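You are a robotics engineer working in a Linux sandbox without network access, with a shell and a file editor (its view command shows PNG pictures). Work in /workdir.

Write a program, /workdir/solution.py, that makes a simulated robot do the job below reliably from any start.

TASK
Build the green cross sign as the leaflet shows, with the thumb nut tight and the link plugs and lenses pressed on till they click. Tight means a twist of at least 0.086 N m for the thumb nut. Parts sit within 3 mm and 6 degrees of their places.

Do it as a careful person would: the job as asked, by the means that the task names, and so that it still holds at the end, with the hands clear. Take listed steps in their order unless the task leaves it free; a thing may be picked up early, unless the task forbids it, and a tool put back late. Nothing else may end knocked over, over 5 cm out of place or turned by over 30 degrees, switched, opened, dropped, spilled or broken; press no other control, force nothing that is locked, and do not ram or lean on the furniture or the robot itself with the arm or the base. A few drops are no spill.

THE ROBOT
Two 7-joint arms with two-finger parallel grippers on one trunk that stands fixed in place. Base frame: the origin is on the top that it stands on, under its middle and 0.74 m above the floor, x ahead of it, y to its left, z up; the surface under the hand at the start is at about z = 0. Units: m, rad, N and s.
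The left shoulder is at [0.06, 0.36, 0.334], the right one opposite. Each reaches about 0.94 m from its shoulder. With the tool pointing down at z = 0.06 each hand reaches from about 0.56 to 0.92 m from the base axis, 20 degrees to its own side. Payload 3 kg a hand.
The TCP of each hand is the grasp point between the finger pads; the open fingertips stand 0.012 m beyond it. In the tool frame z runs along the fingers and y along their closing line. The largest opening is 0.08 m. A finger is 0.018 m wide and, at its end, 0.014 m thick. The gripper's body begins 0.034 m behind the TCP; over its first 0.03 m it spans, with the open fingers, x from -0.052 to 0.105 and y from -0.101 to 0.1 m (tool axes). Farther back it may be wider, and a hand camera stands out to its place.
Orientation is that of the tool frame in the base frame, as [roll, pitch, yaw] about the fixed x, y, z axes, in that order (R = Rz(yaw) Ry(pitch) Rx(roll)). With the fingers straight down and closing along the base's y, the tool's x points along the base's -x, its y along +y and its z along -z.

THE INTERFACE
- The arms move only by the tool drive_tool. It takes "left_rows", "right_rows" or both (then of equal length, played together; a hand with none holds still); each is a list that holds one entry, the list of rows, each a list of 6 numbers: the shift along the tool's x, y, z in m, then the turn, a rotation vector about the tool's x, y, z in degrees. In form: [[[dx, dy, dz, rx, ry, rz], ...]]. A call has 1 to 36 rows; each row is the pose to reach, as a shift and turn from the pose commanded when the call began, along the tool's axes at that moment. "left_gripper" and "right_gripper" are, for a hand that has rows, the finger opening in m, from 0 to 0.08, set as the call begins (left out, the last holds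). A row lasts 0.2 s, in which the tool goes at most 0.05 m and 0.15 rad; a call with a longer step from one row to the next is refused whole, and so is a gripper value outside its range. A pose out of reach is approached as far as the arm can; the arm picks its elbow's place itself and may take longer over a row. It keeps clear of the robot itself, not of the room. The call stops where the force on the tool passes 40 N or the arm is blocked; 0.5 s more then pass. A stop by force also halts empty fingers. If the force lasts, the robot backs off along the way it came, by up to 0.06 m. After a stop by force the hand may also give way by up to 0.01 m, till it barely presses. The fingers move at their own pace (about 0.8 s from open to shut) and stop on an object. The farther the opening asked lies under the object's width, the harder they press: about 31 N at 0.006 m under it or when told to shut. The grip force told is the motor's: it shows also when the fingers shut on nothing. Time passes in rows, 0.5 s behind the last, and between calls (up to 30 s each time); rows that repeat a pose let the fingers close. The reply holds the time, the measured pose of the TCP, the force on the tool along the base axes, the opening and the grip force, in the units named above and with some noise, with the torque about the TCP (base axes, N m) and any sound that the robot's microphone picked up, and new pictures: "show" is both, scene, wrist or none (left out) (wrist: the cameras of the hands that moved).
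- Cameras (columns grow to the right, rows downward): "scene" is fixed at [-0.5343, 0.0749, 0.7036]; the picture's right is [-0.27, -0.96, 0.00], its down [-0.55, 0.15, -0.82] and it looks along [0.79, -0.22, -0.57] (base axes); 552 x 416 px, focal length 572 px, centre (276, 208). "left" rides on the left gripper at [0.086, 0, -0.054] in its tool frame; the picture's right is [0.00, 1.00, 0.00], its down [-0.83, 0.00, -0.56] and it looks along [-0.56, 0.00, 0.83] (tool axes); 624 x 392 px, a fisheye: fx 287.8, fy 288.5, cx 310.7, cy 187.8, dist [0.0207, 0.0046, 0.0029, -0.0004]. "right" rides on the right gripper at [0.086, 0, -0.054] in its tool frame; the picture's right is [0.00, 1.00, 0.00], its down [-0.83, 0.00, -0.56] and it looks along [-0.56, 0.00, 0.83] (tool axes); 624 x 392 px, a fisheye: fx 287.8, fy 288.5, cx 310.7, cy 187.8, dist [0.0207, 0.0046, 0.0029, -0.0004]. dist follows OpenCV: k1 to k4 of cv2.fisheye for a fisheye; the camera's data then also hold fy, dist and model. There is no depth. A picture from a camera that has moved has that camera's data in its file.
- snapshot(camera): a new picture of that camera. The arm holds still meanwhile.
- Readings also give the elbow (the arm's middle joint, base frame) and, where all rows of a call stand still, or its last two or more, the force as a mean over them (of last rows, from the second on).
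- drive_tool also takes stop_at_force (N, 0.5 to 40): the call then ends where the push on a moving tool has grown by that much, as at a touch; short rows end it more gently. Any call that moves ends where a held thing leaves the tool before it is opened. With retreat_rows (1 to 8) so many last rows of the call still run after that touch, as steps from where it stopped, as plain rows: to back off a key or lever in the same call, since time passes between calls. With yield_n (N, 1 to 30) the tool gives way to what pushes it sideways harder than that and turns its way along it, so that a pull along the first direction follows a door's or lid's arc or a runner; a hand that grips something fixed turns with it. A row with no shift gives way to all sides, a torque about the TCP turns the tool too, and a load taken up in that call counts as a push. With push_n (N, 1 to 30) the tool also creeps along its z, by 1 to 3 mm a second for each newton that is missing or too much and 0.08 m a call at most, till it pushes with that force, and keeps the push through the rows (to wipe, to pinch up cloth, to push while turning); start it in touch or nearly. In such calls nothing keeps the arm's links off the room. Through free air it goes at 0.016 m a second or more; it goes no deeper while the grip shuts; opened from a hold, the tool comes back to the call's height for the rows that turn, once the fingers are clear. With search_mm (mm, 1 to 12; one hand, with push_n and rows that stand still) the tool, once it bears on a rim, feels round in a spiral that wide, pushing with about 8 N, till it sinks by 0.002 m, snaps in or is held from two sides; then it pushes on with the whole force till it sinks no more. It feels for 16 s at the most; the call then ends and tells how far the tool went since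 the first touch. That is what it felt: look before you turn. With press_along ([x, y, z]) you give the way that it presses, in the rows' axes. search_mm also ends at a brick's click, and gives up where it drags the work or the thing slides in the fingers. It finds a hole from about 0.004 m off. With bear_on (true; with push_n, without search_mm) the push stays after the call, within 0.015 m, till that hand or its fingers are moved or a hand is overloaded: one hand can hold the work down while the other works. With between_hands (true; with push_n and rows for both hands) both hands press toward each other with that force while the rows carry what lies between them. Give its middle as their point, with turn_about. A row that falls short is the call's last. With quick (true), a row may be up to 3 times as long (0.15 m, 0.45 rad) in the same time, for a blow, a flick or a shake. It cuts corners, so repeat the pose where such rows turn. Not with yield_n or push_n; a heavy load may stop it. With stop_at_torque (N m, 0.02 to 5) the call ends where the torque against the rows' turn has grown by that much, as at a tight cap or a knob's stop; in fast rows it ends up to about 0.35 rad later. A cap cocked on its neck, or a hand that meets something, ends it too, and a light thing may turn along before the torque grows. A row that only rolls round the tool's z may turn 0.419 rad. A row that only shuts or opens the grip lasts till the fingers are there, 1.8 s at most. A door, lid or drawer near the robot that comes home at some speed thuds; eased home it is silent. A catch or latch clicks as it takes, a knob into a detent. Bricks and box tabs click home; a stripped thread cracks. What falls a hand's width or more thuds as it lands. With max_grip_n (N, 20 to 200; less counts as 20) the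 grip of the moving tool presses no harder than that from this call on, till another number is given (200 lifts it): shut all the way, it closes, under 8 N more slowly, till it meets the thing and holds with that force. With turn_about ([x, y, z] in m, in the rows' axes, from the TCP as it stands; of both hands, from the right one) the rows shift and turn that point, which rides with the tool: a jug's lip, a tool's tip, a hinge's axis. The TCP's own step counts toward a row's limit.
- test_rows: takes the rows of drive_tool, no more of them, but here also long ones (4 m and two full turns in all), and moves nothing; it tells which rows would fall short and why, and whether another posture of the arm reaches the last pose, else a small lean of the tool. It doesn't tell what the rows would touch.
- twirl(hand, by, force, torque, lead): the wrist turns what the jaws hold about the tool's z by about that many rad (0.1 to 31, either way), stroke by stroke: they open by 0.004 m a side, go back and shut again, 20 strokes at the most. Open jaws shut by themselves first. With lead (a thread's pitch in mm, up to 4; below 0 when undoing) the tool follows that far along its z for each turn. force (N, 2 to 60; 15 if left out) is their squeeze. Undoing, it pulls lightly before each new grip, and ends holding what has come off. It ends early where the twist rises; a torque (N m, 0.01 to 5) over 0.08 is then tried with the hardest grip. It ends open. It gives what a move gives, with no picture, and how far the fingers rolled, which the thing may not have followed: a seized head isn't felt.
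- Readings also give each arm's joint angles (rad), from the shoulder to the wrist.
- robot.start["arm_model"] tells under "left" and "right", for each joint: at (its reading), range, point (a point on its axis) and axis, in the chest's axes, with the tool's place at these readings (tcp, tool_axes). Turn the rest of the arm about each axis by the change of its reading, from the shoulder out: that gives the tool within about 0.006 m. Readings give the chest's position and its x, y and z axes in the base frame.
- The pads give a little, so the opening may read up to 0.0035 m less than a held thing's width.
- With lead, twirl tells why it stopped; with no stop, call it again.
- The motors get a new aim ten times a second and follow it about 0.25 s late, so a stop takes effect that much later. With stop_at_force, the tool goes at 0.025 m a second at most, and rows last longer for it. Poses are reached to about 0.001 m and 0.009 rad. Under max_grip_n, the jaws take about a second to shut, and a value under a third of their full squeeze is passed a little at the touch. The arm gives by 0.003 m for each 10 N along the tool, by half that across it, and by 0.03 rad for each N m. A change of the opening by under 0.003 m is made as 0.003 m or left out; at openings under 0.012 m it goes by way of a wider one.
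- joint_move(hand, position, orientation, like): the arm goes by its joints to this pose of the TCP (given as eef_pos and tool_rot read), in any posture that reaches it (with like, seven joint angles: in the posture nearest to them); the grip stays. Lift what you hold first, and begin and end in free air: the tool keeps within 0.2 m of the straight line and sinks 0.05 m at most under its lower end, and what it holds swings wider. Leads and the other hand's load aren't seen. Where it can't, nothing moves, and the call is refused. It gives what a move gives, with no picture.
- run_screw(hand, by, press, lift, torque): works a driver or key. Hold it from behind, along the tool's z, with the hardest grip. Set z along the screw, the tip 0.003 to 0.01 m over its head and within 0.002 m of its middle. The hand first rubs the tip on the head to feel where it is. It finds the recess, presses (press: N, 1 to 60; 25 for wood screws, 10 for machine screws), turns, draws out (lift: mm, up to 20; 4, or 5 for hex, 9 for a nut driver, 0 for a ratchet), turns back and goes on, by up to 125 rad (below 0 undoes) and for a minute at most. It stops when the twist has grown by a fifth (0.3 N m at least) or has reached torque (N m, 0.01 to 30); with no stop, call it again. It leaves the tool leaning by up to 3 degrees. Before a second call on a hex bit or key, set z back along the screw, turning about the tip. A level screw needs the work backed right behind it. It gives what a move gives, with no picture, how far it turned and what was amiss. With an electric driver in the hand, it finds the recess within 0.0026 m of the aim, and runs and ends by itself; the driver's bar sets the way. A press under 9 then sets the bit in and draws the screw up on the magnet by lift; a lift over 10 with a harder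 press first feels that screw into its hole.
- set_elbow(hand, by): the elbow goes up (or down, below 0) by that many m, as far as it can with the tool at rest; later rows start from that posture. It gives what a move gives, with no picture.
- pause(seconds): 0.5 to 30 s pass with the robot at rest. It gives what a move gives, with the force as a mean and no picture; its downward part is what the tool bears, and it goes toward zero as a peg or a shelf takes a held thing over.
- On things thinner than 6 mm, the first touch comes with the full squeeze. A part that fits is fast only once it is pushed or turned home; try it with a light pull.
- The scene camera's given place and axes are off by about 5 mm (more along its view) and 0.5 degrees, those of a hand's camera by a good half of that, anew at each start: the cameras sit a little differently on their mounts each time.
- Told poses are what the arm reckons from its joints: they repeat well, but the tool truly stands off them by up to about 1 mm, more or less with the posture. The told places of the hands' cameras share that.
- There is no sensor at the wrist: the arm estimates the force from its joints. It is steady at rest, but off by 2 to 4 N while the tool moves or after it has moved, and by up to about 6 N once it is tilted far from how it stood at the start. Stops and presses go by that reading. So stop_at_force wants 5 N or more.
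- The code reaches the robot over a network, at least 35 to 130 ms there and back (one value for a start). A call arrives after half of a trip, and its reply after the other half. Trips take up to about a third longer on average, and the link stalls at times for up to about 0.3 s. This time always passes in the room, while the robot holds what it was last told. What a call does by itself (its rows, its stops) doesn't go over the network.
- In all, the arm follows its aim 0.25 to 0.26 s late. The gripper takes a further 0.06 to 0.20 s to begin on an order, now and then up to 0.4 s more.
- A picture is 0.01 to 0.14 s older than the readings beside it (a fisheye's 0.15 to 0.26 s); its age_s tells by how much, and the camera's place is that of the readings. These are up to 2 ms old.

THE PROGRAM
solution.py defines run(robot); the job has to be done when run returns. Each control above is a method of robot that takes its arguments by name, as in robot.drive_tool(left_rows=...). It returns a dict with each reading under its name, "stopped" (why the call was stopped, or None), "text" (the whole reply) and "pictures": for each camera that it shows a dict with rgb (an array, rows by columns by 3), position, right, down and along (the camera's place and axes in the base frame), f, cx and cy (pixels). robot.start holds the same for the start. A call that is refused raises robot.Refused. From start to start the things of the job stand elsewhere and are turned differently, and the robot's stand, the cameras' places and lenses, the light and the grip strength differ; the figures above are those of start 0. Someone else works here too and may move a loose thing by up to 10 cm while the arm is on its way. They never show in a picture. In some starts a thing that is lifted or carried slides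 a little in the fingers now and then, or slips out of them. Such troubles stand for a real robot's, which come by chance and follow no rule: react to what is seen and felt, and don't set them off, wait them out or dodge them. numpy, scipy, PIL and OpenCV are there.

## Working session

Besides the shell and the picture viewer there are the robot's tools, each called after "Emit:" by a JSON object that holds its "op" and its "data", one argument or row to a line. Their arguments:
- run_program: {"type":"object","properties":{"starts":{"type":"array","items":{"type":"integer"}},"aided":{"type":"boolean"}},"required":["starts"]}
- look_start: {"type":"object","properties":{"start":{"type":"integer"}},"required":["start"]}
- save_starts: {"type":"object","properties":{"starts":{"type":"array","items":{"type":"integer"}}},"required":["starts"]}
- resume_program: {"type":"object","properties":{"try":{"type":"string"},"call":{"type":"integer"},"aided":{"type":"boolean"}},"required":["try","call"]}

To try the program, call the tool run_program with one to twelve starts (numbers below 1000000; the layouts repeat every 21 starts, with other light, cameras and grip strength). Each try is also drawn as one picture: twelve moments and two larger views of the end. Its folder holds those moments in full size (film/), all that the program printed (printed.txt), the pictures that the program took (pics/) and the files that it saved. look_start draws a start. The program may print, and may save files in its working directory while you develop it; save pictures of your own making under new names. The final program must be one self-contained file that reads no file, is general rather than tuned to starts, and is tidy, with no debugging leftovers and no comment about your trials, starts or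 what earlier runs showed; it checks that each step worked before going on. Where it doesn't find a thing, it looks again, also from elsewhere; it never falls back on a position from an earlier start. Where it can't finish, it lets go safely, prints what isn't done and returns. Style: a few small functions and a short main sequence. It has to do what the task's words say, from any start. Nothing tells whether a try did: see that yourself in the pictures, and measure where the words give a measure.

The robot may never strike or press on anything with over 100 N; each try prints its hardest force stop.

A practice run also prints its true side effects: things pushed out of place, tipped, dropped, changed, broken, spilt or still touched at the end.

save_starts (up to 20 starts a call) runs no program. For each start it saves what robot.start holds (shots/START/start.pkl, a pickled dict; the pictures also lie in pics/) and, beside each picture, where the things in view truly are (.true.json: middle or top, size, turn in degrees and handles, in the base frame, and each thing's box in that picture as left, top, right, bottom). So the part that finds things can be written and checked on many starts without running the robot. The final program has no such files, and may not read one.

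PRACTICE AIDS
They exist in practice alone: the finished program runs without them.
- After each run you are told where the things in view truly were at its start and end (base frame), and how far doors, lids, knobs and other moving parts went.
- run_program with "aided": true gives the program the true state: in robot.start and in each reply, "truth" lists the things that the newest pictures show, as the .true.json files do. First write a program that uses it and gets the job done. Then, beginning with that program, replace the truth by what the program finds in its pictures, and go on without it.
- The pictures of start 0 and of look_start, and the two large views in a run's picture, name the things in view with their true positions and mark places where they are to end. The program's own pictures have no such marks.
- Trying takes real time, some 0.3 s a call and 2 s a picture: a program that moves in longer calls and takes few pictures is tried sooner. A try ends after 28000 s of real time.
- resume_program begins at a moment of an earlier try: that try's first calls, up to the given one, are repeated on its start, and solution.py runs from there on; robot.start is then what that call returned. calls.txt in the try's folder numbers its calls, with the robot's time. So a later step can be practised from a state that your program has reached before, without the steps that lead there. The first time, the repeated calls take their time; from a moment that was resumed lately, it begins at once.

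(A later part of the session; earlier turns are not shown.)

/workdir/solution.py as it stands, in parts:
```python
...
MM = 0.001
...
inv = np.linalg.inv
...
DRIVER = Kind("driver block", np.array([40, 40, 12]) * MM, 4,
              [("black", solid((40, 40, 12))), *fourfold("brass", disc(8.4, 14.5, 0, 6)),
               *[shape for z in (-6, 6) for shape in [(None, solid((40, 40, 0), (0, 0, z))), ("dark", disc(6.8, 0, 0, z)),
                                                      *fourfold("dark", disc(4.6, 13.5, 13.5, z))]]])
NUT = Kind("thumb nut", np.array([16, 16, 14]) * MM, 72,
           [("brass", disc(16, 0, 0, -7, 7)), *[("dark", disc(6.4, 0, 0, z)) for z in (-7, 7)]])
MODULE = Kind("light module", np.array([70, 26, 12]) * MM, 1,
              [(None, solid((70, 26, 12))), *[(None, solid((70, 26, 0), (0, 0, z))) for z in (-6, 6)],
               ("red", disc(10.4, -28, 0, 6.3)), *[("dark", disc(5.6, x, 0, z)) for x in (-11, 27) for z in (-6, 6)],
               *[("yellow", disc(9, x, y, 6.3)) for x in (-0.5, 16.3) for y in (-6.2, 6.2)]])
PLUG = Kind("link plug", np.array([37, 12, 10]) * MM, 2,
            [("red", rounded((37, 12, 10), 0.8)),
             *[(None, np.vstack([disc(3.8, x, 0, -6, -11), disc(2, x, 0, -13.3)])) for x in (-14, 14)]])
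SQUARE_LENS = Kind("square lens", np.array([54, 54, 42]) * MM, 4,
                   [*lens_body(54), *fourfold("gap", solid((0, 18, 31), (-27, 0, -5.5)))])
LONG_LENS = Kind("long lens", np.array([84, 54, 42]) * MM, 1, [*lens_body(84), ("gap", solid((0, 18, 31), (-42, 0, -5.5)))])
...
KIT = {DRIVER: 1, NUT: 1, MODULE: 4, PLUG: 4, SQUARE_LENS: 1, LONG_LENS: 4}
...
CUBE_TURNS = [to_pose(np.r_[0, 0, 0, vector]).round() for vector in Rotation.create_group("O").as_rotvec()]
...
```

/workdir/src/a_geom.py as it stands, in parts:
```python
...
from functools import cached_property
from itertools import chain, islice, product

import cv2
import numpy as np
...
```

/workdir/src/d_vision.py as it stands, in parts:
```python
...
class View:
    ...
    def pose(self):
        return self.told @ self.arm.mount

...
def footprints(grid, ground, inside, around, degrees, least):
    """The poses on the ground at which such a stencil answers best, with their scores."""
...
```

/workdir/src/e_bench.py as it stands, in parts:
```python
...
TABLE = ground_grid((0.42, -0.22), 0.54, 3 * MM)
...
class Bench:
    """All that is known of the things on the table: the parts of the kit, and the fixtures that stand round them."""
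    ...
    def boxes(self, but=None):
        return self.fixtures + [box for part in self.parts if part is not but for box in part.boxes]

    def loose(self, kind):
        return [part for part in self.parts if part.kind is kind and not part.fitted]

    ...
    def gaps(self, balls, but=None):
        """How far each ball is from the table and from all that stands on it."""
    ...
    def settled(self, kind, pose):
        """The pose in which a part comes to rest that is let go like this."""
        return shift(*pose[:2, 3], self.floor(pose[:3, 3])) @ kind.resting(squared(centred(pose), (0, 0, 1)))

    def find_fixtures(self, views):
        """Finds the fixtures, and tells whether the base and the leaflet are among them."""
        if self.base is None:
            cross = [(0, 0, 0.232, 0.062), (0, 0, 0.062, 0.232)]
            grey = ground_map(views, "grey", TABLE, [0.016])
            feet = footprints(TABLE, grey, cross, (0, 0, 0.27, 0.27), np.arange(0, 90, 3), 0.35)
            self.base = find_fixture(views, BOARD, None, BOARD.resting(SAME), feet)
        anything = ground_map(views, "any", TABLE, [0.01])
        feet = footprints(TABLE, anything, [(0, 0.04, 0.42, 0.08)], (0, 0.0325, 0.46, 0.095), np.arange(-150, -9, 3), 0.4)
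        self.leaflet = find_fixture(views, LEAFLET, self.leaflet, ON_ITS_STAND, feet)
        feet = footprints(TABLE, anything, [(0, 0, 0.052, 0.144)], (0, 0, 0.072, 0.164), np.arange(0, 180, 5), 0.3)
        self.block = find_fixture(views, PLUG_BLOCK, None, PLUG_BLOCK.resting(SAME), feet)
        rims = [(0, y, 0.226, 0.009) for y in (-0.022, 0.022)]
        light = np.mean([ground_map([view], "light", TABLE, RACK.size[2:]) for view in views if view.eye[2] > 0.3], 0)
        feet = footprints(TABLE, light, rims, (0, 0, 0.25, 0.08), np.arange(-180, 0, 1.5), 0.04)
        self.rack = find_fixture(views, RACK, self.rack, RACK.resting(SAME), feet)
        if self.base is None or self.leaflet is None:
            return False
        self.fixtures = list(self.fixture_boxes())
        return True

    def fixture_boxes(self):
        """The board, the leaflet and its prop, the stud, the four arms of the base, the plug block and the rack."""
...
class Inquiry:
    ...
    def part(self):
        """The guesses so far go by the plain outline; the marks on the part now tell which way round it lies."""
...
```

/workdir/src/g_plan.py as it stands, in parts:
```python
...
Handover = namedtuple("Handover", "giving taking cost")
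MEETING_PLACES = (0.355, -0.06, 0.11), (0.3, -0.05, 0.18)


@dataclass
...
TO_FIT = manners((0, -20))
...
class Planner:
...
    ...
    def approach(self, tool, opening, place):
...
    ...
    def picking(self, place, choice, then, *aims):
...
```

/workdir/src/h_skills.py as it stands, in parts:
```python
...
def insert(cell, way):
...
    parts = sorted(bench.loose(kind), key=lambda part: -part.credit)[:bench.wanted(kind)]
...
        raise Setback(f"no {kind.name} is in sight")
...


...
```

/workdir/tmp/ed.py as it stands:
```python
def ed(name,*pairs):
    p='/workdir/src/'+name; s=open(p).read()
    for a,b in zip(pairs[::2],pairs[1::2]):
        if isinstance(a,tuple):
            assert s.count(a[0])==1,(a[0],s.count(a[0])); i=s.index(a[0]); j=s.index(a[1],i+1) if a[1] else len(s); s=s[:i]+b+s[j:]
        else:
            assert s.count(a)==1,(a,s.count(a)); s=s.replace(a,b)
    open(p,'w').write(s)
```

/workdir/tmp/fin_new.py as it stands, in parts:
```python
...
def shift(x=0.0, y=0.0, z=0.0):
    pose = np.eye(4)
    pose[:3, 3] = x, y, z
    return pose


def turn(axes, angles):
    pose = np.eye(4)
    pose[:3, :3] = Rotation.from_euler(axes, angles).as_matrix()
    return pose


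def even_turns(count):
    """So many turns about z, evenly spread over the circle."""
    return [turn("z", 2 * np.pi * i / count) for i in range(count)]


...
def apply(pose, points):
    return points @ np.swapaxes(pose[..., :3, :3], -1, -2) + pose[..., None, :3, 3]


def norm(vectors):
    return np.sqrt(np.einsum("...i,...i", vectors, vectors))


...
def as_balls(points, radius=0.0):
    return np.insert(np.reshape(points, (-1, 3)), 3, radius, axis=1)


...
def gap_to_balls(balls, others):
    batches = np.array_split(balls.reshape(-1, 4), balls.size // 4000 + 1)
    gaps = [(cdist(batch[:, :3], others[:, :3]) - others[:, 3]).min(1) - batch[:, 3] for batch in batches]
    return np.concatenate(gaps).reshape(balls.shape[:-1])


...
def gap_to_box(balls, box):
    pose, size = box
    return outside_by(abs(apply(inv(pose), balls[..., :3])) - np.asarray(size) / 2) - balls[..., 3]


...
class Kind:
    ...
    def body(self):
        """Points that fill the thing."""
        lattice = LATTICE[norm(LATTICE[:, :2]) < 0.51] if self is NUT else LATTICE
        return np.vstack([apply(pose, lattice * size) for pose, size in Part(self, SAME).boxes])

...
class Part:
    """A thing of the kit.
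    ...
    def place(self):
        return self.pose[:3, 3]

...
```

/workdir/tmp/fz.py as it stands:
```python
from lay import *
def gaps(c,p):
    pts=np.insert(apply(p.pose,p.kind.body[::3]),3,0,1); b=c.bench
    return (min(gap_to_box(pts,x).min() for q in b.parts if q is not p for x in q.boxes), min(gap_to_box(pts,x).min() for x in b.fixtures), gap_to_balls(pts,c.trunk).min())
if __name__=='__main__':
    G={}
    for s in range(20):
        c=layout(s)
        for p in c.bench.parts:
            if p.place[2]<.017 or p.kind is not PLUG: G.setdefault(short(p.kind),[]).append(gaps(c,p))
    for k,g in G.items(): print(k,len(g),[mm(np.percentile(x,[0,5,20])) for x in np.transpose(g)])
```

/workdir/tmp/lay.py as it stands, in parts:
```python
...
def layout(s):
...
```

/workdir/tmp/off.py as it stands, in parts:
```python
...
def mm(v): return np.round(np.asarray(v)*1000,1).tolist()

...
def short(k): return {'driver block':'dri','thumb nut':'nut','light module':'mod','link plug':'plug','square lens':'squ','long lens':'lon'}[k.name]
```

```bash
    for tilt, roll, skew, end, sweep in product(tilts, rolls, skews, ends, sweeps):
        for spare, above, risk in [narrow] if sweep else [roomy, narrow] if roll else [roomy, narrow, shallow]:
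            cost = abs(tilt) / 20 + abs(roll) / 6 + abs(skew) / 8 + 0.6 * bool(end) + 3 * abs(sweep) + risk
            found.append(Manner(cost, tilt, roll, skew, end, sweep, spare * MM, above * MM))
    return sorted(found)


ENDS = 0, 0.4, -0.4, 1, -1
TO_FIT = manners((0, -20))
TO_TIP = manners((42, 50, 57, -26, -40), ends=ENDS)
TO_FREE = manners((0, 20, -20, -26, 32, 42, 50, 55), rolls=(0, 14, -14, 25, -25), skews=(0, 11, -11, 22, -22),
                  ends=ENDS, sweeps=(0, 0.5, -0.5, 1, -1))


def grasps(kind, pose, choice):
    """How a part can be taken from above in the manners of that choice: cost, tool pose and opening."""
    is_round = kind is NUT and abs(pose[2, 2]) > 0.8
    sides = [side for side in CUBE_TURNS if (pose @ side)[2, 2] > 0.57]
    sides = [sides[0] @ twin for twin in even_turns(24)] if is_round else sides
    for (cost, tilt, roll, skew, end, sweep, spare, above), side in product(choice, sides):
        length, width, height = kind.size if is_round else abs(side[:3, :3].T) @ kind.size
        in_notch = kind is SQUARE_LENS and side[2, 2] < 0 and abs(end) < 1
        if width > 0.072 or in_notch or (roll and height < 0.02) or (skew and is_round):
            continue
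        hand, along = turn("yxz", np.array([tilt, roll, skew]) * DEG) @ DOWN, end * max(length / 2 - 0.01, 5 * MM)
        tips = apply(hand, solid((18, width / MM, 0), (0, 0, 12)))[:, 2].reshape(2, 2).min(0)
        on_rim = kind is SQUARE_LENS or (kind is LONG_LENS and side[2, 1] != 0)
        depth = (8 if tilt > 50 and height < 0.02 else 11 if roll or on_rim else 18) * MM
        z = max(above - height / 2 - tips.min(), height / 2 - depth - tips.max())
        overhang = abs(along) + width / 2 * abs(np.sin(skew * DEG)) - length / 2
        if height / 2 - z - tips.max() > 4 * MM and overhang < 4 * MM:
            grip, width = pinched(kind, inv(side @ shift(along - 4 * MM * hand[0, 2], -4 * MM * hand[1, 2], z) @ hand))
            opening = min(width + spare, 0.08)
            aside = sweep * (0.08 - opening) / 2
            yield cost, pose @ inv(grip) @ shift(y=aside), opening + 2 * abs(aside)


def remembered(method):
    """Makes a planner work out each question only once."""
    def recall(planner, *facts):
        key = method, *[(fact.round(4) + 0).tobytes() if isinstance(fact, np.ndarray) else fact for fact in facts]
        if key not in planner.answers:
            planner.answers[key] = method(planner, *facts)
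        return planner.answers[key]
    return recall


class Planner:
    """Plans the steps for one part. Each gives its best way, with the later steps in mind, or None."""

    def __init__(self, cell, part, lenience):
        self.cell, self.bench, self.part, self.kind = cell, cell.bench, part, part.kind
        self.lenience, self.answers = lenience, {}

    def width(self, grip):
        return pinched(self.kind, grip)[1]

    def hand_gaps(self, poses, hand, place):
        """The gaps round the hand in these poses while the part lies at that place, or None if they are too small."""
        swept, own = moved(np.array(poses), hand), [] if self.kind is NUT else Part(self.kind, place).boxes
        needed = np.where(np.arange(len(hand)) < len(PALM), 3 * MM, 0.7 * MM) - self.lenience
        gaps = gap_to_balls(swept, self.cell.trunk)
        if self.cell.gap_to_drums(swept).min() < 0 or (gaps < needed).any():
            return None
        gaps = np.min([gaps, self.bench.gaps(swept, self.part), *[gap_to_box(swept, box) for box in own]], 0)
        return None if (gaps < needed).any() else gaps

    @remembered
    def approach(self, tool, opening, place):
        """The hand's path to a tool pose at which the part lies at that place, or none, and how tight it is."""
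        hand = hand_balls(opening)
        if tool[2, 2] > -0.9:
            lift, back = min(0.006, self.cell.gap_to_drums(moved(tool, hand)).min()), 0.055
        else:
            lift, back = 0.015 + self.kind.height(place), 0.03
        raised = shift(z=lift) @ tool
        start = raised @ shift(z=-back)
        if self.hand_gaps([tool], hand, place) is None:
            return [], 0
        gaps = self.hand_gaps([start, *line(tool, raised, 0.01)], hand, place)
        closing = np.vstack([hand_balls(width) for width in np.linspace(opening, self.width(inv(tool) @ place), 3)])
        if gaps is None or self.bench.gaps(moved(tool, closing), self.part).min() <= -self.lenience:
            return [], 0
        by_palm = gaps[:, :len(PALM)].min()
        by_fingers = self.bench.gaps(moved(shift(z=4 * MM) @ tool, hand[len(PALM):]), self.part).min()
        return [start, raised, tool], max(0, 2 - by_palm / 0.008, min(0, by_fingers / 0.002 - 2.5) ** 2)

    @remembered
    def reach(self, arm, tool, opening, place):
        """The way of this arm to such a tool pose, with the other arm at rest."""
        cell, (path, tight) = self.cell, self.approach(tool, opening, place)
        if not path or cell.failures_at(arm, tool) > 1:
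            return None
        posture, cost = cell.posture_for(arm, path[::2], hand_balls(opening), cell.rests[cell.other(arm)])
        cost += tight + 4 * cell.failures_at(arm, tool)
        return None if posture is None else Way(arm, path, posture, opening, cost, self.part, self.lenience)

    @remembered
    def fitting(self, arm, grip):
        """The way to a free seat, if the part is held by the middle of its top."""
        if -grip[2, 2] < np.cos(8 * DEG) or norm(inv(grip)[:2, 3]) > 0.012:
            return None
        places = [seat @ twin for seat in self.bench.free_seats(self.part) for twin in self.kind.twins]
        opening = self.width(grip) + 6 * MM
        return cheapest(self.reach(arm, place @ inv(grip), opening, place) for place in places)

    def handovers(self, giver, grip):
        """Ways of both arms to hand over a part that is not held from its top, so that the other hand can fit it."""
        if grip[2, 2] < -0.5 or abs(grip[1, 0]) < 0.9:
            return
        giving, opening = hand_balls(min(self.width(grip) + 8 * MM, 0.08)), self.kind.size[1] + 0.012
        for _, tool, _ in grasps(self.kind, SAME, TO_FIT[:1]):
            between_hands = gap_to_balls(moved(grip @ tool, hand_balls(opening)), giving).min()
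            if abs(tool[1, 1]) > 0.9 and between_hands >= 4 * MM - self.lenience:
                if onward := self.fitting(self.cell.other(giver), inv(tool)):
                    yield from self.meetings(giver, giving, grip @ tool, opening, onward)

    def meetings(self, giver, giving, beside, opening, onward):
        """Ways of the hands to meet, the taker's at this pose beside the giver's, both pointing down and inward."""
        cell, taker = self.cell, self.cell.other(giver)
        across, up = unit(np.array([0, 0, 1]) - beside[:3, 2]), -unit(np.array([0.001, 0, 1]) + beside[:3, 2])
        for pitch, place in product((0, 10, -10), MEETING_PLACES):
            frame, pose = turn("x", pitch * DEG), shift(*place)
            inward = frame[:3, 1] * (1 if giver is cell.right else -1)
            pose[:3, :3] = Rotation.align_vectors([inward, frame[:3, 2]], [across, up])[0].as_matrix()
            offer, path = [pose @ shift(z=-0.06), pose], [pose @ beside @ shift(z=-0.05), pose @ beside]
            posture, cost = cell.posture_for(giver, offer, giving, cell.rests[taker])
            failures = cell.failures_at(giver, pose)
            if posture is None or failures > 1 or self.bench.gaps(moved(np.array([pose, *path]), giving)).min() < 0.03:
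                continue
            other, more = cell.posture_for(taker, path, hand_balls(opening), giver.posture_next_to(posture, pose))
            if other is not None:
                yield Handover(Way(giver, offer, posture, 0, cost), Way(taker, path, other, opening, more),
                               cost + more + onward.cost + 4 * failures)

    @remembered
    def finishing(self, arm, grip):
        return self.fitting(arm, grip) or cheapest(self.handovers(arm, grip), 2)

    @cached_property
    def stages(self):
        """Roomy places on the corners of the board and round it, where the part can be put down, with their costs."""
        spots = [(0.088, 0.088, 6 * MM)] + [(0.215, side, -6 * MM) for side in (0, -0.08, 0.08)]
        stages = [self.bench.base @ quarter @ shift(*spot) for spot in spots for quarter in QUARTERS]
        balls = np.array([[*stage[:3, 3], norm(self.kind.size) / 2] for stage in stages])
        room = np.min([gap_to_box(balls, box) for box in self.bench.boxes(self.part)[1:]], 0)
        costs = np.maximum(0, 2.5 - room / 0.01) + (balls[:, 2] < 6 * MM)
        return [(stages[i], costs[i]) for i in np.argsort(costs)[:6] if room[i] > 3 * MM]

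    def lyings(self, grip, flips):
        """How the part can be set on the ground from this grip so that it needs that many more flips, with the costs.

        It may be let go leaning a little, and then rocks flat; if it sits deep between the fingers, it is let go higher.
        """
        faces = {tuple(way[2, :3]): way for way in CUBE_TURNS if self.kind.flips_left(way) == flips}
        for lean, way in product((0, 7, -7, 14, -14), faces.values()):
            lying = self.kind.resting(centred(way @ inv(grip) @ turn("y", lean * DEG) @ grip))
            tool, slant = lying @ inv(grip), (way @ inv(grip))[2, 2]
            lean_helps = slant > -0.9 and tool[2, 2] <= slant + 1e-6
            palm, tips = moved(tool, PALM), apply(tool, solid((18, 0, 0), (0, 0, 12)))
            if (palm[:, 2] - palm[:, 3]).min() > -8 * MM and (lean_helps or not lean):
                yield shift(z=np.clip(MM - tips[:, 2].min(), 0, 4 * self.lenience)) @ lying, abs(lean) / 7

    @remembered
    def laying(self, arm, grip, flips):
        """The way to put the part down so that it needs that many more flips and can be taken on."""
        askew = 0 if self.kind is NUT else np.sqrt(max(0, 1 - abs(grip[1, :3]).max() ** 2))
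        opening = min(self.width(grip) + 0.01 + 0.03 * askew, 0.08)

        def options():
            for (lying, cost), eighth, (stage, tight) in product(self.lyings(grip, flips), EIGHTHS, self.stages):
                place = stage @ eighth @ lying
                if way := self.reach(arm, place @ inv(grip), opening, place):
                    yield followed_by(way, self.taking(self.bench.settled(self.kind, place)), cost + tight)

        return cheapest(options(), 4 + 3 * flips)

    def picking(self, place, choice, then, *aims):
        """The way to take the part from that place in one of these manners such that the next step is possible."""
        def options():
            for cost, tool, opening in grasps(self.kind, place, choice):
                for arm in self.cell.arms:
                    if way := self.reach(arm, tool, opening, place):
                        yield followed_by(way, then(arm, pinched(self.kind, inv(tool) @ place)[0], *aims), cost)

        return cheapest(islice(options(), 80), 2 if choice is TO_FIT else 5)

    @remembered
    def taking(self, place):
        """The way to take the part from that place to fit it, or else to tip it over."""
        way, flips = self.picking(place, TO_FIT, self.finishing), self.kind.flips_left(place)
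        return way if way or not flips else self.picking(place, TO_TIP, self.laying, flips - 1)

    def freeing(self, place):
        """The way to take the part from that place to where there is more room."""
        return self.picking(place, TO_FREE, self.laying, self.kind.flips_left(place))

    def dragging(self, place):
        """The way of the shut fingertips to the top of the part, and the freest pull from there."""
        body = as_balls(apply(place, self.kind.body))
        top = body[norm((body[:, :3] - place[:3, 3])[:, :2]) < 0.016, 2].max()
        tools = [shift(*place[:2, 3], top + 0.015) @ eighth @ DOWN for eighth in EIGHTHS]

        def crowding(pull):
            swept = moved(shift(z=2 * MM) @ line(SAME, pull, 0.01), body[::7])
            return np.exp(-self.bench.gaps(swept, self.part) / MM).mean()

        pulls = sorted((shift(*0.035 * heading[:3, 0]) for heading in even_turns(16)), key=crowding)
        for pull, tool, arm in product(pulls, tools, self.cell.arms):
            if (way := self.reach(arm, tool, 0, place)) and self.reach(arm, pull @ tool, 0, pull @ place):
                return way, pull
        return None
EOF
cat > src/h_skills.py <<'EOF'


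# ---------------------------------------------------------------- looking about

OUTLOOKS = {"left": [(0.5, 0.2, -30), (0.33, 0.1, -60)],
            "right": [(0.66, -0.3, 0), (0.42, -0.52, -15), (0.28, -0.56, -130), (0.2, -0.06, 110), (0.42, -0.15, 35)]}
SWIVELS = 0, 30, -30


def look(cell, arm):
    """A picture that is taken once the hand has come to rest."""
    arm.drive([arm.aim])
    return View(arm, cell.robot.snapshot(camera=arm.side)["pictures"][arm.side], cell.hiding_balls(arm))


def look_from(cell, arm, poses):
    """The views from those of the poses that the hand gets to."""
    cell.make_way_for(arm)
    for pose in poses:
        with suppress(Setback):
            cell.travel(arm, pose)
            yield look(cell, arm)


def overview(cell, height, swivel):
    """Views of all of the table that the hands can reach."""
    for arm in cell.arms:
        yield from look_from(cell, arm, [shift(x, y, height) @ turn("yz", [15 * DEG, (heading + swivel) * DEG]) @ DOWN
                                         for x, y, heading in OUTLOOKS[arm.side]])


def circle(cell, place):
    """Views of a place from up to four sides."""
    views = {}
    for height, arm in product((0.17, 0.3), sorted(cell.arms, key=cell.parked)):
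        for side in 0, 2, 4, 6, 1, 3, 5, 7:
            pose = shift(*place[:2], height) @ EIGHTHS[side] @ shift(-0.25 * height) @ DOWN
            untaken = all((side + step) % 8 not in views for step in (-1, 0, 1))
            if untaken and cell.posture_for(arm, [pose], arm.hand, cell.rests[cell.other(arm)], 0.025)[0] is not None:
                views.update({side: view for view in look_from(cell, arm, [pose])})
        if len(views) > 2:
            break
    return list(views.values())


def survey(cell):
    """Finds the base and what stands round it, how the cameras sit on the hands, and the loose parts."""
    bench, views = cell.bench, []
    for arm in cell.arms:
        arm.move(shift(z=max(0, 0.36 - arm.pose[2, 3])) @ arm.pose)
    for swivel in SWIVELS:
        views += overview(cell, 0.33, swivel)
        if views and bench.find_fixtures(views):
            break
    else:
        raise Setback("the base and the leaflet are not both in sight")
    above = shift(*bench.base[:2, 3], 0.15)
    for arm, headings in (cell.right, (120, -50)), (cell.left, (-150, 20)):
        views += look_from(cell, arm, [above @ turn("z", heading * DEG) @ shift(0.025) @ DOWN for heading in headings])
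    bench.base = calibrate(cell.arms, views, bench.base)
    bench.find_fixtures(views)
    for view in views:
        bench.notice(view)


def track_down(cell, kind, centre, overviews=None):
    """Looks closely at the traces of a part that may lie any way up, round a place or all over the table."""
    views = overviews or circle(cell, centre)
    if not views:
        return
    best = Part(kind, SAME, match=0)
    for place in cell.bench.traces(views, kind, centre, 0.42 if overviews else 0.25) + [centre]:
        close_views = circle(cell, place) if overviews or norm((place - centre)[:2]) > 0.06 else views
        if close_views:
            best = max(best, Inquiry(cell.bench, close_views, kind, place).part(), key=lambda part: part.match)
        if best.match > 0.62:
            break
    if best.match > 0.42:
        note("found", kind.name, best.place, best.pose[2, :3], best.match, best.lead, best.tumbled)
        cell.bench.admit([best])


def search(cell, kind, attempt):
    """Looks from more and more places till as many parts of this kind are known as are still wanted."""
    busy, views = [arm for arm in cell.arms if not cell.parked(arm)], []
    from_here = [look_from(cell, arm, [shift(z=0.25 - arm.aim[2, 3]) @ arm.aim]) for arm in busy]
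    for view in chain(*from_here, overview(cell, (0.25, 0.33)[attempt % 2], SWIVELS[attempt % 3])):
        cell.bench.notice(view)
        if not cell.bench.lacks(kind):
            return
        views.append(view)
    track_down(cell, kind, cell.bench.base[:3, 3], views)


def find_again(cell, arm, part):
    """The part as a new picture shows it."""
    bench, kind, expected = cell.bench, part.kind, part.pose
    part.seen_from = AFAR
    bench.notice(look(cell, arm))
    for seen in bench.loose(kind):
        if seen.doubtful and norm(seen.place - expected[:3, 3]) < 0.04:
            bench.parts.remove(seen)
        elif seen.lies_at(expected):
            seen.pose = seen.turned_like(expected)
            note("seen", part.kind.name, step_between(expected, seen.pose), seen.match, seen.lead)
            return seen
    if bench.lacks(kind):
        raise Mishap(f"the {kind.name} is not where it was", kind, expected[:3, 3])
    raise Setback(f"the {kind.name} does not lie as it seemed to")


def square_on(kind, grip):
    return kind is NUT or abs(grip[1, :3]).max() > 0.995


def squeezings(kind, grip):
    """The grip as it was, and as it is if the pads have since squared the part halfway or fully."""
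    if square_on(kind, grip) and abs(grip[1, 3]) <= MM:
        return [grip]
    squaring = step_between(inv(squared(grip, (0, 1, 0))), inv(grip)) * [0, 0, 0, 1, 1, 1]
    halfway, fully = to_pose(squaring / 2) @ grip, to_pose(squaring) @ grip
    return [grip, halfway, shift(y=-fully[1, 3]) @ fully]


def seen_grips(view, part, tool, grip):
    """Grips into which the part may have slid from this one, each with the votes that the picture gives it."""
    kind, square = part.kind, square_on(part.kind, grip)
    spread = (0.6, 0.3, 0.8, 0.1, 2, 0.1) if square else (2, 1, 2, 4, 4, 6)
    ends = [(turn("z", np.pi), min(part.lead, 15) + 5), (SAME, 0)] if kind is LONG_LENS else [(SAME, 0)]
    for aside, pitch, sag in product((0, -6, 6), (0, -12, 12), (0, 4, 8, -4)):
        start = shift((aside - sag * tool[2, 0]) * MM, 0, -sag * tool[2, 2] * MM) @ turn("y", pitch * DEG) @ grip
        for end, handicap in ends:
            pose = fit([view], kind, tool @ start @ end, spread, axes=tool[:3, :3], reaches=(16, 8, 4, 2))
            verdict, before, seen = agreement(view, kind, pose), tool @ grip @ end, inv(tool) @ pose
            slid, tipped = (pose - before)[:3, 3] / [MM, MM, 3 * MM], step_between(before, pose)[3:] / (2 * DEG)
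            seen[1, 3] = (grip if square else pinched(kind, seen)[0])[1, 3]
            yield verdict.votes - handicap - norm(np.r_[slid, tipped]) * (1 + 0.025 * abs(verdict.votes)), seen
        if verdict.match > 0.5 and near(seen, grip, 1.5 * MM, 3 * DEG):
            break


def check_grip(cell, arm):
    """Looks how the part sits in the fingers."""
    view = look(cell, arm)
    verdicts = chain(*[seen_grips(view, arm.part, arm.pose, grip) for grip in squeezings(arm.part.kind, arm.grip)])
    note(before := arm.grip, quiet=True)
    arm.grip = max(verdicts, key=lambda verdict: verdict[0])[1]
    note("grip", arm.part.kind.name, step_between(SAME, arm.grip @ inv(before)), (agreement(view, arm.part.kind, arm.pose @ arm.grip)[0], 0))


def sits_right(cell, arm, part, seat):
    """Whether a new picture shows the part in its seat, and the right way round."""
    view, kind, boxes = look(cell, arm), part.kind, cell.bench.boxes(part)
    poses = [fit([view], kind, seat @ way, (1, 1, 0.3, 0.3, 0.3, 2), boxes, reaches=(4, 2)) for way in kind.ways_to_lie]
    match, votes, _ = np.transpose([agreement(view, kind, pose, boxes) for pose in poses])
    best = votes.argmax()
    note("seated", step_between(seat, Part(kind, poses[best]).turned_like(seat)), (match[best], np.ptp(sorted(votes)[-2:])))
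    return match[best] > 0.35 and near(Part(kind, poses[best]).turned_like(seat), seat, 3 * MM, 5 * DEG)


# ---------------------------------------------------------------- handling

def retreat(way):
    """Takes the hand up and back to where its way began, without turning it."""
    arm = way.arm
    if arm.part is None and arm.width < way.opening - 2 * MM:
        arm.set_fingers(way.opening)
    for raised in way.path[1:-1]:
        arm.move(shift(z=max(0, raised[2, 3] - arm.aim[2, 3])) @ arm.aim, 0.015)
    arm.move(shift(*(way.path[0] - arm.aim)[:3, 3]) @ arm.aim, 0.015)


@contextmanager
def visit(cell, way):
    """Brings the hand to the start of its way, and back there once the work is done or has failed."""
    arm, start = way.arm, way.path[0]
    try:
        if arm.part is None:
            arm.set_fingers(way.opening)
        cell.travel(arm, start, way.posture)
        try:
            yield
        finally:
            if not near(arm.aim, start, 5 * MM, 3 * DEG):
                retreat(way)
    except (Setback, cell.robot.Refused):
        cell.failures.append((arm, way.path[-1]))
        raise


def descend(cell, way, part, place, grip):
    """Aims the way anew, at the part at this place in this grip, and goes down it; tells how far it stays short."""
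    arm = way.arm
    aimed = Planner(cell, part, way.lenience + MM).reach(arm, place @ inv(grip), way.opening, place)
    if not aimed or not near(aimed.path[-1], way.path[-1], 0.03, 25 * DEG):
        raise Setback(f"the {part.kind.name} cannot be handled as was planned")
    way.path = aimed.path
    if arm.ease_to(way.path[1], 5 * MM) > 3 * MM:
        raise Setback(f"something is in the way of the {arm.side} hand")
    return arm.ease_to(way.path[2], 2 * MM if arm.part else 4 * MM)


def shut_on(arm, part):
    grip, width = pinched(part.kind, inv(arm.pose) @ part.pose)
    arm.set_fingers(0)
    if not part.kind.size[abs(grip[1, :3]).argmax()] - 5 * MM < arm.width < width + 3 * MM:
        raise Mishap(f"the fingers did not shut on the {part.kind.name}", part.kind, part.place)
    arm.part, arm.grip = part, grip


def let_go(cell, arm, opening):
    arm.part.pose, arm.part.seen_from, arm.part.tumbled = arm.pose @ arm.grip, AFAR, True
    cell.bench.parts.append(arm.part)
    arm.release(opening)


def pick_up(cell, way):
    """Takes the part that the way leads to; a nut that is on the stud already is tightened there."""
    arm, grip = way.arm, inv(way.path[-1]) @ way.part.pose
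    cell.make_way_for(arm)
    with visit(cell, way):
        part = find_again(cell, arm, way.part)
        short = descend(cell, way, part, part.pose, grip)
        if part.kind is NUT and norm((part.pose - cell.bench.base)[:2, 3]) < 4 * MM:
            tighten(arm, part, cell.bench.free_seats(part)[0])
            if part.fitted:
                return
        cell.bench.parts.remove(part)
        if short > 2 * MM + way.lenience:
            raise Mishap(f"the fingers met something on their way to the {part.kind.name}", part.kind, part.place)
        shut_on(arm, part)
    check_grip(cell, arm)


def put_down(cell, way):
    arm, part, place = way.arm, way.arm.part, way.path[-1] @ way.arm.grip
    cell.make_way_for(arm)
    with visit(cell, way):
        check_grip(cell, arm)
        descend(cell, way, part, place, arm.grip)
        note("laid", norm((arm.pose - way.path[-1])[:3, 3]), part.kind.flips_left(place))
        let_go(cell, arm, way.opening)
        part.pose, part.tumbled = cell.bench.settled(part.kind, place), part.kind.flips_left(place) > 0
    del cell.failures[:1]
    if part.misfits:
        cell.bench.parts.remove(part)
        raise Mishap(f"the {part.kind.name} did not sit in the hand as it seemed to", part.kind, part.place)


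def drag(cell, way, pull):
    arm = way.arm
    cell.make_way_for(arm)
    with visit(cell, way):
        if arm.ease_to(shift(z=-8 * MM) @ way.path[-1], 2 * MM, force=6) < 0.015:
            arm.drive(line(arm.aim, pull @ arm.aim, 3 * MM), push_n=6)


def hand_over(cell, giving, taking):
    giver, taker = giving.arm, taking.arm
    part, grip = giver.part, inv(taking.path[-1]) @ giving.path[-1] @ giver.grip
    cell.make_way_for(giver)
    with visit(cell, giving):
        giver.move(giving.path[-1])
        with visit(cell, taking):
            check_grip(cell, giver)
            part.pose = fit([look(cell, taker)], part.kind, giver.pose @ giver.grip, (0.4,) * 6)
            note("passed", step_between(giver.pose @ giver.grip, part.pose))
            taker.move(part.pose @ inv(grip) @ shift(z=-0.025), 0.015)
            if taker.ease_to(part.pose @ inv(grip), 4 * MM) > 2 * MM:
                raise Setback("the hands met each other")
            shut_on(taker, part)
            giver.release(giver.width + 0.01)
            giver.move(giving.path[0], 0.015)


def tighten(arm, nut, seat):
    """Turns the nut down the stud till it is tight in its seat. One that binds early is undone again."""
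    travel = nut.place[2] - seat[2, 3]
    for _ in range(6):
        pose = squared(arm.aim, (0, 0, 1))
        pose[:3, 3] = *nut.place[:2], seat[2, 3] + max(travel, 0) + 8 * MM
        arm.move(pose)
        turns, stopped = arm.twirl(4, NUT_PITCH, force=15, torque=NUT_TWIST)
        travel -= turns * NUT_PITCH
        note("turned", turns, travel)
        if stopped:
            break
    if stopped and travel < 3 * MM:
        nut.fix_in(seat)
    elif stopped:
        arm.twirl(-4.9, NUT_PITCH, force=40, torque=NUT_TWIST)


def press_home(arm, part, seat):
    """Unless the part has clicked already, presses on it with the shut fingertips, here and there, till it does."""
    if not arm.clicked:
        length, _, height = part.kind.size
        above = shift(*seat[:3, 3] - arm.aim[:3, 3] + [0, 0, height / 2 + 0.022]) @ arm.aim
        arm.move(shift(z=above[2, 3] - arm.aim[2, 3]) @ arm.aim, 0.01)
        arm.set_fingers(0)
        for outward in 0.28, 0, 0.4, -0.25, 0.15, 0.35, -0.1:
            start = shift(*seat[:3, 0] * outward * length) @ above
            arm.move(start, 0.01)
            arm.press_down(32)
            arm.move(start, 0.01)
            note("pressed", outward, arm.clicked)
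            if arm.clicked:
                break
    if arm.clicked:
        part.fix_in(seat)


def feed_in(cell, way, place):
    """Lowers the held part to its place, and feels round for the way in if it bears on a rim."""
    arm, part = way.arm, way.arm.part
    arm.clicked = False
    short = descend(cell, way, part, place, arm.grip)
    note("short", short)
    if short > 2.5 * MM:
        arm.drive([arm.aim] * 3, push_n=12, search_mm=1 + 2 * part.misfits)
        note("searched", step_between(way.path[-1], arm.pose))
    proud = (arm.pose @ arm.grip - place)[2, 3]
    if proud > {NUT: 8, PLUG: 6}.get(part.kind, 4) * MM and not arm.clicked:
        raise Setback(f"the {part.kind.name} did not go into its seat")
    if part.kind in CLICKING:
        arm.press_down(30)
    note("home", step_between(place, arm.pose @ arm.grip))


def insert(cell, way):
    """Fits the held part, and checks that by its click, its twist or a picture."""
    arm, part, place = way.arm, way.arm.part, way.path[-1] @ way.arm.grip
    seat = min(cell.bench.free_seats(part), key=lambda free: norm((free - place)[:3, 3]))
    cell.make_way_for(arm)
    part.misfits += 1
    with visit(cell, way):
        check_grip(cell, arm)
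        feed_in(cell, way, place)
        let_go(cell, arm, way.opening)
        if part.kind in CLICKING:
            press_home(arm, part, seat)
        elif part.kind is NUT:
            tighten(arm, part, seat)
    if part.kind in (DRIVER, MODULE) and sits_right(cell, arm, part, seat):
        part.fix_in(seat)
    if not part.fitted:
        cell.bench.parts.remove(part)
        raise Mishap(f"the {part.kind.name} does not sit right", part.kind, seat[:3, 3])


# ---------------------------------------------------------------- the job

def candidates(bench, kind):
    """The most credible loose parts of this kind, no more than are wanted, the clearest and nearest first."""
    parts = sorted(bench.loose(kind), key=lambda part: -part.credit)[:bench.wanted(kind)]
    if not parts:
        raise Setback(f"no {kind.name} is in sight")
    return sorted(parts, key=lambda part: norm(part.place - bench.base[:3, 3]) - part.match)


def neighbours(bench, parts, distance):
    """The loose parts of other kinds that lie within this distance of one of these."""
    kind = parts[0].kind
    balls = as_balls([part.place for part in parts], kind.size[0] / 2)
    return [other for other in bench.parts
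            if not other.fitted and other.kind is not kind and gap_to_box(balls, other.box).min() < distance]


def fetch(cell, kind, attempt):
    """Picks up a part of this kind, first one that lies on the sign; failing that, makes room round one."""
    bench, lenience = cell.bench, min(attempt / 2, 2) * MM
    if bench.lacks(kind):
        search(cell, kind, attempt)
    parts = candidates(bench, kind)
    on_board = [part for part in parts if bench.floor(part.place) > 0]
    on_table = [part for part in parts if part not in on_board]
    plans = list(product((on_board, on_table), (Planner.taking, Planner.freeing)))
    if attempt % 3 == 2:
        plans.append((neighbours(bench, parts, 0.02 * min(attempt, 4)), Planner.freeing))
    for choice, step in plans:
        if way := cheapest((step(Planner(cell, part, lenience), part.pose) for part in choice), 3):
            return pick_up(cell, way)
    stuck = parts[attempt % len(parts)]
    if attempt > 2 and (pull := Planner(cell, stuck, lenience).dragging(stuck.pose)):
        with suppress(Setback, cell.robot.Refused):
            drag(cell, *pull)
    bench.parts = [replace(part, seen_from=AFAR) for part in bench.parts if part is not stuck]
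    del cell.failures[:2]
    raise Mishap(f"no {kind.name} can be grasped where it lies", kind, stuck.place)


def lay_aside(cell, arm):
    """Puts the held part where it can be taken anew, or as a last resort on what lies under it."""
    for lenience, flips in sorted(product(range(4), range(3)), key=lambda pair: pair[0] + 1.5 * pair[1]):
        if way := Planner(cell, arm.part, lenience * MM).laying(arm, arm.grip, flips):
            return put_down(cell, way)
    kind, start = arm.part.kind, arm.aim
    arm.ease_to(shift(z=-start[2, 3]) @ start, 2 * MM)
    arm.release(arm.width + 0.01)
    arm.move(start)
    raise Mishap(f"there is no good place for the {kind.name}", kind, start[:3, 3])


def carry_on(cell, arm, kind):
    """Takes the held part to its seat, or else to the other hand, or else to where it can be taken anew."""
    due = arm.part.kind is kind and arm.part.misfits < 2
    way = Planner(cell, arm.part, MM).finishing(arm, arm.grip) if due else None
    if isinstance(way, Handover):
        hand_over(cell, way.giving, way.taking)
    elif way:
        insert(cell, way)
    else:
        lay_aside(cell, arm)


def fit_one(cell, kind):
    """Takes step after step, each from how things stand then, till one more part of this kind is fitted."""
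    wanted, fetches, setbacks, mishaps = cell.bench.wanted(kind), 0, 0, []
    for _ in range(80):
        holding = [arm for arm in cell.arms if arm.part]
        try:
            if mishaps:
                track_down(cell, *mishaps.pop())
            elif holding:
                carry_on(cell, holding[0], kind)
            else:
                fetches += 1
                fetch(cell, kind, fetches - 1)
        except (Setback, cell.robot.Refused) as setback:
            note("SETBACK", setback)
            setbacks += 1
            if setbacks > 24:
                raise
            if isinstance(setback, Mishap):
                mishaps.append((setback.kind, setback.place))
        if cell.bench.wanted(kind) < wanted:
            return
    raise Setback(f"the {kind.name} could not be brought to its seat")


def withdraw(cell):
    """Puts down what the hands still hold and takes them clear; one may have to go before the other can."""
    for arm in sorted(cell.arms, key=lambda arm: not arm.part) * 2:
        with suppress(Setback, cell.robot.Refused):
            if arm.part:
                lay_aside(cell, arm)
            cell.park(arm)


def run(robot):
    cell = Cell(robot)
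    try:
        survey(cell)
        for kind, count in KIT.items():
            for _ in range(count):
                fit_one(cell, kind)
    except (Setback, robot.Refused) as setback:
        missing = ", ".join(f"{kind.name} ({cell.bench.wanted(kind)})" for kind in KIT if cell.bench.wanted(kind))
        print(f"Stopped because {setback}. Not fitted: {missing}.")
    withdraw(cell)
EOF
sed -i 's/^def note(\*a):/def note(*a, quiet=False):\n    if quiet: return/' src/dev.py
cat src/[a-z]_*.py | grep -v '^ *note(' > tmp/fin_new.py; wc -l tmp/fin_new.py; awk 'length>120{print FILENAME":"FNR": "length}' tmp/fin_new.py; python3 -m pyflakes tmp/fin_new.py 2>&1 | head; OMP_NUM_THREADS=1 timeout 560 python3 tmp/replay.py tmp/fin_new.py 041_start105 041_start107 041_start108 041_start110
```

```text
1947 tmp/fin_new.py
tmp/fin_new.py:893: 122
tmp/fin_new.py:1441: 121
python3.13: No module named pyflakes
041_start105 same worst 0.0e+00 138s 
041_start107 same worst 0.0e+00 122s 
041_start108 same worst 0.0e+00 164s 
041_start110 same worst 0.0e+00 109s 
```

```bash
cd /workdir && cp tmp/fin_new.py tmp/fin_refactor.py && cp -r src tmp/src_bak_refactor && OMP_NUM_THREADS=1 timeout 575 python3 tmp/replay.py tmp/fin_refactor.py 041_start111 041_start112 041_start113 041_start116 041_start123
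```

```text
041_start111 same worst 0.0e+00 130s 
041_start112 same worst 0.0e+00 110s 
041_start113 same worst 0.0e+00 140s 
041_start116 same worst 0.0e+00 135s 
041_start123 same worst 0.0e+00 95s 
```

```bash
cd /workdir && cat >> tmp/off.py <<'EOF'

import itertools
quarter_turns=lambda n=4: even_turns(n)
resting=lambda k,w: k.resting(w)
flips_left=lambda k,p: k.flips_left(p)
SEATS={k:k.seat for k in KIT}; Reach=Way
def _lf(self): self.fixtures=list(self.fixture_boxes())
Bench.list_fixtures=_lf
def note(*a,**k): pass
EOF
cat > tmp/e.py <<'EOF'
from ed import ed
ed('g_plan.py',
('''    @cached_property
    def stages''','    def lyings'),
'''    def leads_on(self, stage):
        """Whether the part could be taken to a free seat if it lay upright on this stage."""
        places = [stage @ eighth @ self.kind.resting(SAME) for eighth in EIGHTHS]
        return any(self.picking(place, TO_FIT[:1], self.fitting) for place in places)

    @cached_property
    def stages(self):
        """Roomy places on the corners of the board and round it, where the part can be put down, with their costs."""
        spots = [(0.088, 0.088, 6 * MM)] + [(0.215, side, -6 * MM) for side in (0, -0.08, 0.08)]
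        stages = [self.bench.base @ quarter @ shift(*spot) for spot in spots for quarter in QUARTERS]
        balls = as_balls([stage[:3, 3] for stage in stages], norm(self.kind.size) / 2)
        room = np.min([gap_to_box(balls, box) for box in self.bench.boxes(self.part)[1:]], 0)
        costs = np.maximum(0, 2.5 - room / 0.01) + (balls[:, 2] < 6 * MM)
        usable = (i for i in np.argsort(costs) if room[i] > 3 * MM - 4 * self.lenience and self.leads_on(stages[i]))
        return [(stages[i], costs[i]) for i in islice(usable, 6)]

''',
'''        cell, (path, tight) = self.cell, self.approach(tool, opening, place)
''','''        if len(self.answers) > PATIENCE:
            return None
        cell, (path, tight) = self.cell, self.approach(tool, opening, place)
''',
'''MEETING_PLACES = (0.355, -0.06, 0.11), (0.3, -0.05, 0.18)
''','''MEETING_PLACES = (0.355, -0.06, 0.11), (0.3, -0.05, 0.18)
PATIENCE = 60000
''',
'''    """Plans the steps for one part. Each gives its best way, with the later steps in mind, or None."""''',
'''    """Plans the steps for one part. Each gives its best way, with the later steps in mind, or None.

    The search ends once it has worked out more questions than its patience allows.
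    """''',
'''        It may be let go leaning a little, and then rocks flat; if it sits deep between the fingers, it is let go higher.''',
'''        It may be let go leaning a little, and then rocks flat. If it sits deep in the fingers, it is let go higher.''')
ed('e_bench.py',
'''        feet = footprints(TABLE, anything, [(0, 0.04, 0.42, 0.08)], (0, 0.0325, 0.46, 0.095), np.arange(-150, -9, 3), 0.4)
''','''        facing_the_robot = np.arange(-150, -9, 3)
        feet = footprints(TABLE, anything, [(0, 0.04, 0.42, 0.08)], (0, 0.0325, 0.46, 0.095), facing_the_robot, 0.4)
''')
ed('h_skills.py',
'''    parts = candidates(bench, kind)
''','''    parts = candidates(bench, kind)
    if attempt:
        bench.parts = [part for part in bench.parts if part in parts or part not in bench.loose(kind)]
''',
'''    ends = [(turn("z", np.pi), min(part.lead, 15) + 5), (SAME, 0)] if kind is LONG_LENS else [(SAME, 0)]
''','''    ends = [(SAME, 0)]
    if kind is LONG_LENS and grip[2, 2] < -0.9:
        ends.insert(0, (turn("z", np.pi), min(part.lead, 15) + 5))
''')
EOF
(cd tmp && python3 e.py)
cat > tmp/fz4.py <<'EOF'
from fz import *
def scene(n):
    R=np.random.default_rng(n); c=layout([x for x in range(20) if x!=18][n%19]); b=c.bench
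    k=[LONG_LENS,MODULE,LONG_LENS,PLUG,SQUARE_LENS,LONG_LENS,DRIVER,NUT][n%8]
    for kk,cnt in KIT.items():
        seats=[b.base@q@shift(kk.seat[0]*MM,0,kk.seat[1]*MM) for q in QUARTERS[:cnt]]
        b.parts=[p for p in b.parts if p.kind is not kk]
        if kk is k: seats.pop(R.integers(cnt))
        b.parts+=[Part(kk,s,fitted=True) for s in seats]
        if kk is k: break
    while True:
        way=CUBE_TURNS[R.integers(24)]
        if k in (MODULE,PLUG) and way[2,0] or k is DRIVER and not way[2,2] or k is PLUG and way[2,2]>0: continue
        xy=np.array([.33,-.2])+R.uniform(-.25,.25,2)
        p=Part(k,b.settled(k,shift(*xy)@turn('z',R.uniform(0,6.28))@way),tumbled=True)
        B=as_balls(apply(shift(z=.003)@p.pose,k.body[::3]))
        if b.gaps(B).min()>.002 and gap_to_balls(B,c.trunk).min()>.05 and min(gap_to_box(B,x).min() for x in b.fixtures[1:3])>.04 and (inv(b.leaflet)@p.pose)[1,3]<0: break
    b.parts.append(p); return c,p
def one(n):
    c,p=scene(n); k=p.kind; out=[]
    for len_,step in itertools.product((.5*MM,2*MM),(Planner.taking,Planner.freeing)):
        P=Planner(c,p,len_); t=time.time(); w=step(P,p.pose)
        out.append(f'{"ok" if w else "--"}({len(P.answers)},{time.time()-t:.0f}s,{len(P.__dict__.get("stages",()))})')
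        if w: break
    return f'{n} {short(k)} {mm(p.place[:2])} up{np.round(p.pose[2,:3]).astype(int).tolist()} '+' '.join(out)
if __name__=='__main__':
    from multiprocessing import Pool
    for r in Pool(2).imap_unordered(one,range(int(sys.argv[1]),int(sys.argv[2]))): print(r,flush=True)
EOF
OMP_NUM_THREADS=1 timeout 570 python3 tmp/fz4.py 0 64
```

```text
0 lon [214.9, -429.5] up[0, 0, 1] --(25,0s,0) ok(595,1s,6)
2 lon [229.2, -42.9] up[-1, 0, 0] ok(472,1s,6)
1 mod [555.2, -377.9] up[0, 1, 0] --(649,0s,0) ok(745,2s,6)
3 plug [480.6, -158.9] up[0, 1, 0] --(121,0s,0) ok(291,1s,6)
4 squ [264.9, 34.5] up[0, 0, -1] ok(744,2s,6)
6 dri [373.4, -290.4] up[0, 0, 1] ok(21,0s,0)
7 nut [230.1, -13.2] up[0, 0, 1] ok(25,0s,0)
5 lon [484.0, -192.3] up[0, -1, 0] ok(1493,5s,6)
8 lon [573.6, -290.6] up[0, 1, 0] ok(1572,5s,6)
9 mod [318.9, -53.6] up[0, 0, -1] ok(51,1s,0)
11 plug [380.7, -435.7] up[0, -1, 0] --(81,0s,0) ok(96,1s,6)
12 squ [553.4, -355.3] up[0, 0, 1] ok(10,0s,0)
13 lon [328.9, -325.9] up[-1, 0, 0] ok(462,1s,6)
14 dri [354.2, -68.8] up[0, 0, 1] ok(15,0s,0)
10 lon [183.8, -35.8] up[0, 0, -1] ok(1631,3s,6)
15 nut [487.9, -277.8] up[0, 0, -1] ok(335,4s,0)
17 mod [121.9, 48.9] up[0, -1, 0] ok(161,0s,6)
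16 lon [295.4, -403.0] up[-1, 0, 0] --(763,3s,6) ok(893,3s,6)
19 plug [235.8, 8.2] up[0, 1, 0] ok(134,1s,0)
18 lon [398.8, -386.9] up[0, 1, 0] ok(1606,4s,6)
20 squ [310.6, -389.1] up[-1, 0, 0] ok(392,1s,6)
21 lon [570.4, -238.3] up[0, 1, 0] ok(556,1s,6)
22 dri [342.2, -51.3] up[0, 0, -1] ok(75,2s,0)
23 nut [254.6, -418.1] up[1, 0, 0] ok(2678,2s,6)
25 mod [463.5, -441.9] up[0, 1, 0] --(775,1s,6) ok(203,1s,6)
26 lon [197.2, -416.2] up[1, 0, 0] ok(434,1s,6)
27 plug [533.5, -299.1] up[0, -1, 0] --(83,0s,0) ok(293,1s,6)
28 squ [346.3, -57.4] up[-1, 0, 0] ok(574,1s,6)
29 lon [173.2, -29.1] up[0, 0, 1] --(29,0s,0) ok(201,0s,6)
30 dri [557.0, -319.4] up[0, 0, 1] ok(15,0s,0)
24 lon [381.0, -429.4] up[0, -1, 0] ok(2086,6s,6)
32 lon [495.1, -220.1] up[1, 0, 0] ok(365,1s,6)
33 mod [227.9, -181.2] up[0, 0, 1] ok(7,0s,0)
34 lon [516.1, -328.6] up[0, 0, -1] ok(516,1s,6)
35 plug [306.6, 4.2] up[0, 1, 0] --(105,0s,0) ok(106,1s,6)
31 nut [113.8, -113.6] up[-1, 0, 0] --(3323,2s,5) ok(2540,1s,5)
36 squ [279.1, -3.1] up[0, -1, 0] ok(81,1s,0)
38 dri [116.8, -82.2] up[0, 0, 1] ok(16,0s,0)
37 lon [410.8, -415.5] up[1, 0, 0] ok(627,1s,6)
39 nut [349.7, -382.1] up[0, 0, -1] ok(207,3s,0)
41 mod [109.2, -67.5] up[0, 1, 0] ok(224,0s,6)
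42 lon [144.1, -224.8] up[0, 0, 1] --(25,0s,0) ok(994,1s,6)
40 lon [398.6, -428.8] up[0, 0, -1] ok(1550,4s,6)
44 squ [161.2, -21.4] up[0, 0, 1] ok(16,0s,0)
43 plug [192.4, -74.1] up[0, 0, -1] ok(86,1s,0)
45 lon [344.2, -68.2] up[-1, 0, 0] ok(482,1s,6)
46 dri [216.3, -139.1] up[0, 0, -1] ok(71,1s,0)
48 lon [465.9, -344.7] up[0, 0, 1] ok(8,0s,0)
49 mod [462.9, -189.2] up[0, 0, -1] ok(84,2s,0)
47 nut [336.6, -360.4] up[0, -1, 0] --(913,0s,0) ok(3546,2s,6)
50 lon [496.8, -176.0] up[0, 1, 0] ok(742,2s,6)
52 squ [201.9, 23.2] up[0, 0, 1] ok(13,0s,0)
53 lon [255.9, -396.0] up[0, -1, 0] ok(542,1s,6)
54 dri [344.7, -306.2] up[0, 0, 1] ok(7,0s,0)
51 plug [233.6, -322.5] up[0, 0, -1] ok(1696,4s,6)
55 nut [515.3, -340.8] up[0, 0, -1] --(5481,2s,0) ok(360,5s,6)
56 lon [197.8, -146.7] up[0, 0, -1] ok(1509,6s,6)
57 mod [500.6, -279.8] up[0, -1, 0] --(649,0s,0) ok(401,1s,5)
59 plug [547.3, -236.9] up[0, 0, -1] --(1069,4s,6) ok(161,3s,6)
60 squ [511.6, -174.7] up[0, 1, 0] ok(81,1s,0)
61 lon [312.5, -411.1] up[0, 0, 1] --(29,0s,0) ok(223,1s,6)
62 dri [505.3, -288.9] up[0, 0, 1] ok(21,0s,0)
58 lon [519.9, -328.5] up[0, 1, 0] ok(2523,9s,6)
63 nut [576.1, -351.7] up[0, -1, 0] --(913,0s,0) ok(6335,2s,4)
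```

```bash
cd /workdir && cat > tmp/e.py <<'EOF'
from ed import ed
ed('g_plan.py',
'''        if len(self.answers) > PATIENCE:
''','''        if thread_time() > self.deadline:
''',
'PATIENCE = 60000\n','PLANNING_SECONDS = 60\n',
'''    """Plans the steps for one part. Each gives its best way, with the later steps in mind, or None.

    The search ends once it has worked out more questions than its patience allows.
    """''',
'''    """Plans the steps for one part. Each gives the best way found in time, with the later steps in mind, or None."""''',
'''        self.lenience, self.answers = lenience, {}
''','''        self.lenience, self.answers, self.deadline = lenience, {}, thread_time() + PLANNING_SECONDS
''')
ed('a_geom.py','from itertools import chain, islice, product\n','from itertools import chain, islice, product\nfrom time import thread_time\n')
EOF
(cd tmp && python3 e.py); OMP_NUM_THREADS=1 timeout 570 python3 tmp/fz4.py 64 330 > tmp/fz4.txt; wc -l tmp/fz4.txt; grep -E -- '--.*--|,[0-9]{2,}s' tmp/fz4.txt
```

```text
266 tmp/fz4.txt
150 dri [234.5, -293.5] up[0, 0, 1] --(73,0s,0) --(16800,4s,0) --(73,0s,0) --(16800,4s,0)
155 plug [495.3, -269.1] up[0, 1, 0] --(73,0s,0) --(15456,8s,0) --(73,0s,0) --(15456,8s,0)
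231 nut [515.3, -372.8] up[0, 1, 0] --(913,0s,0) --(16500,6s,0) --(913,0s,0) ok(19511,7s,6)
303 nut [487.9, -396.2] up[1, 0, 0] --(913,0s,0) ok(16872,11s,6)
321 mod [421.5, -356.0] up[0, 1, 0] --(649,0s,0) --(44616,18s,0) --(649,0s,0) --(44616,17s,0)
```

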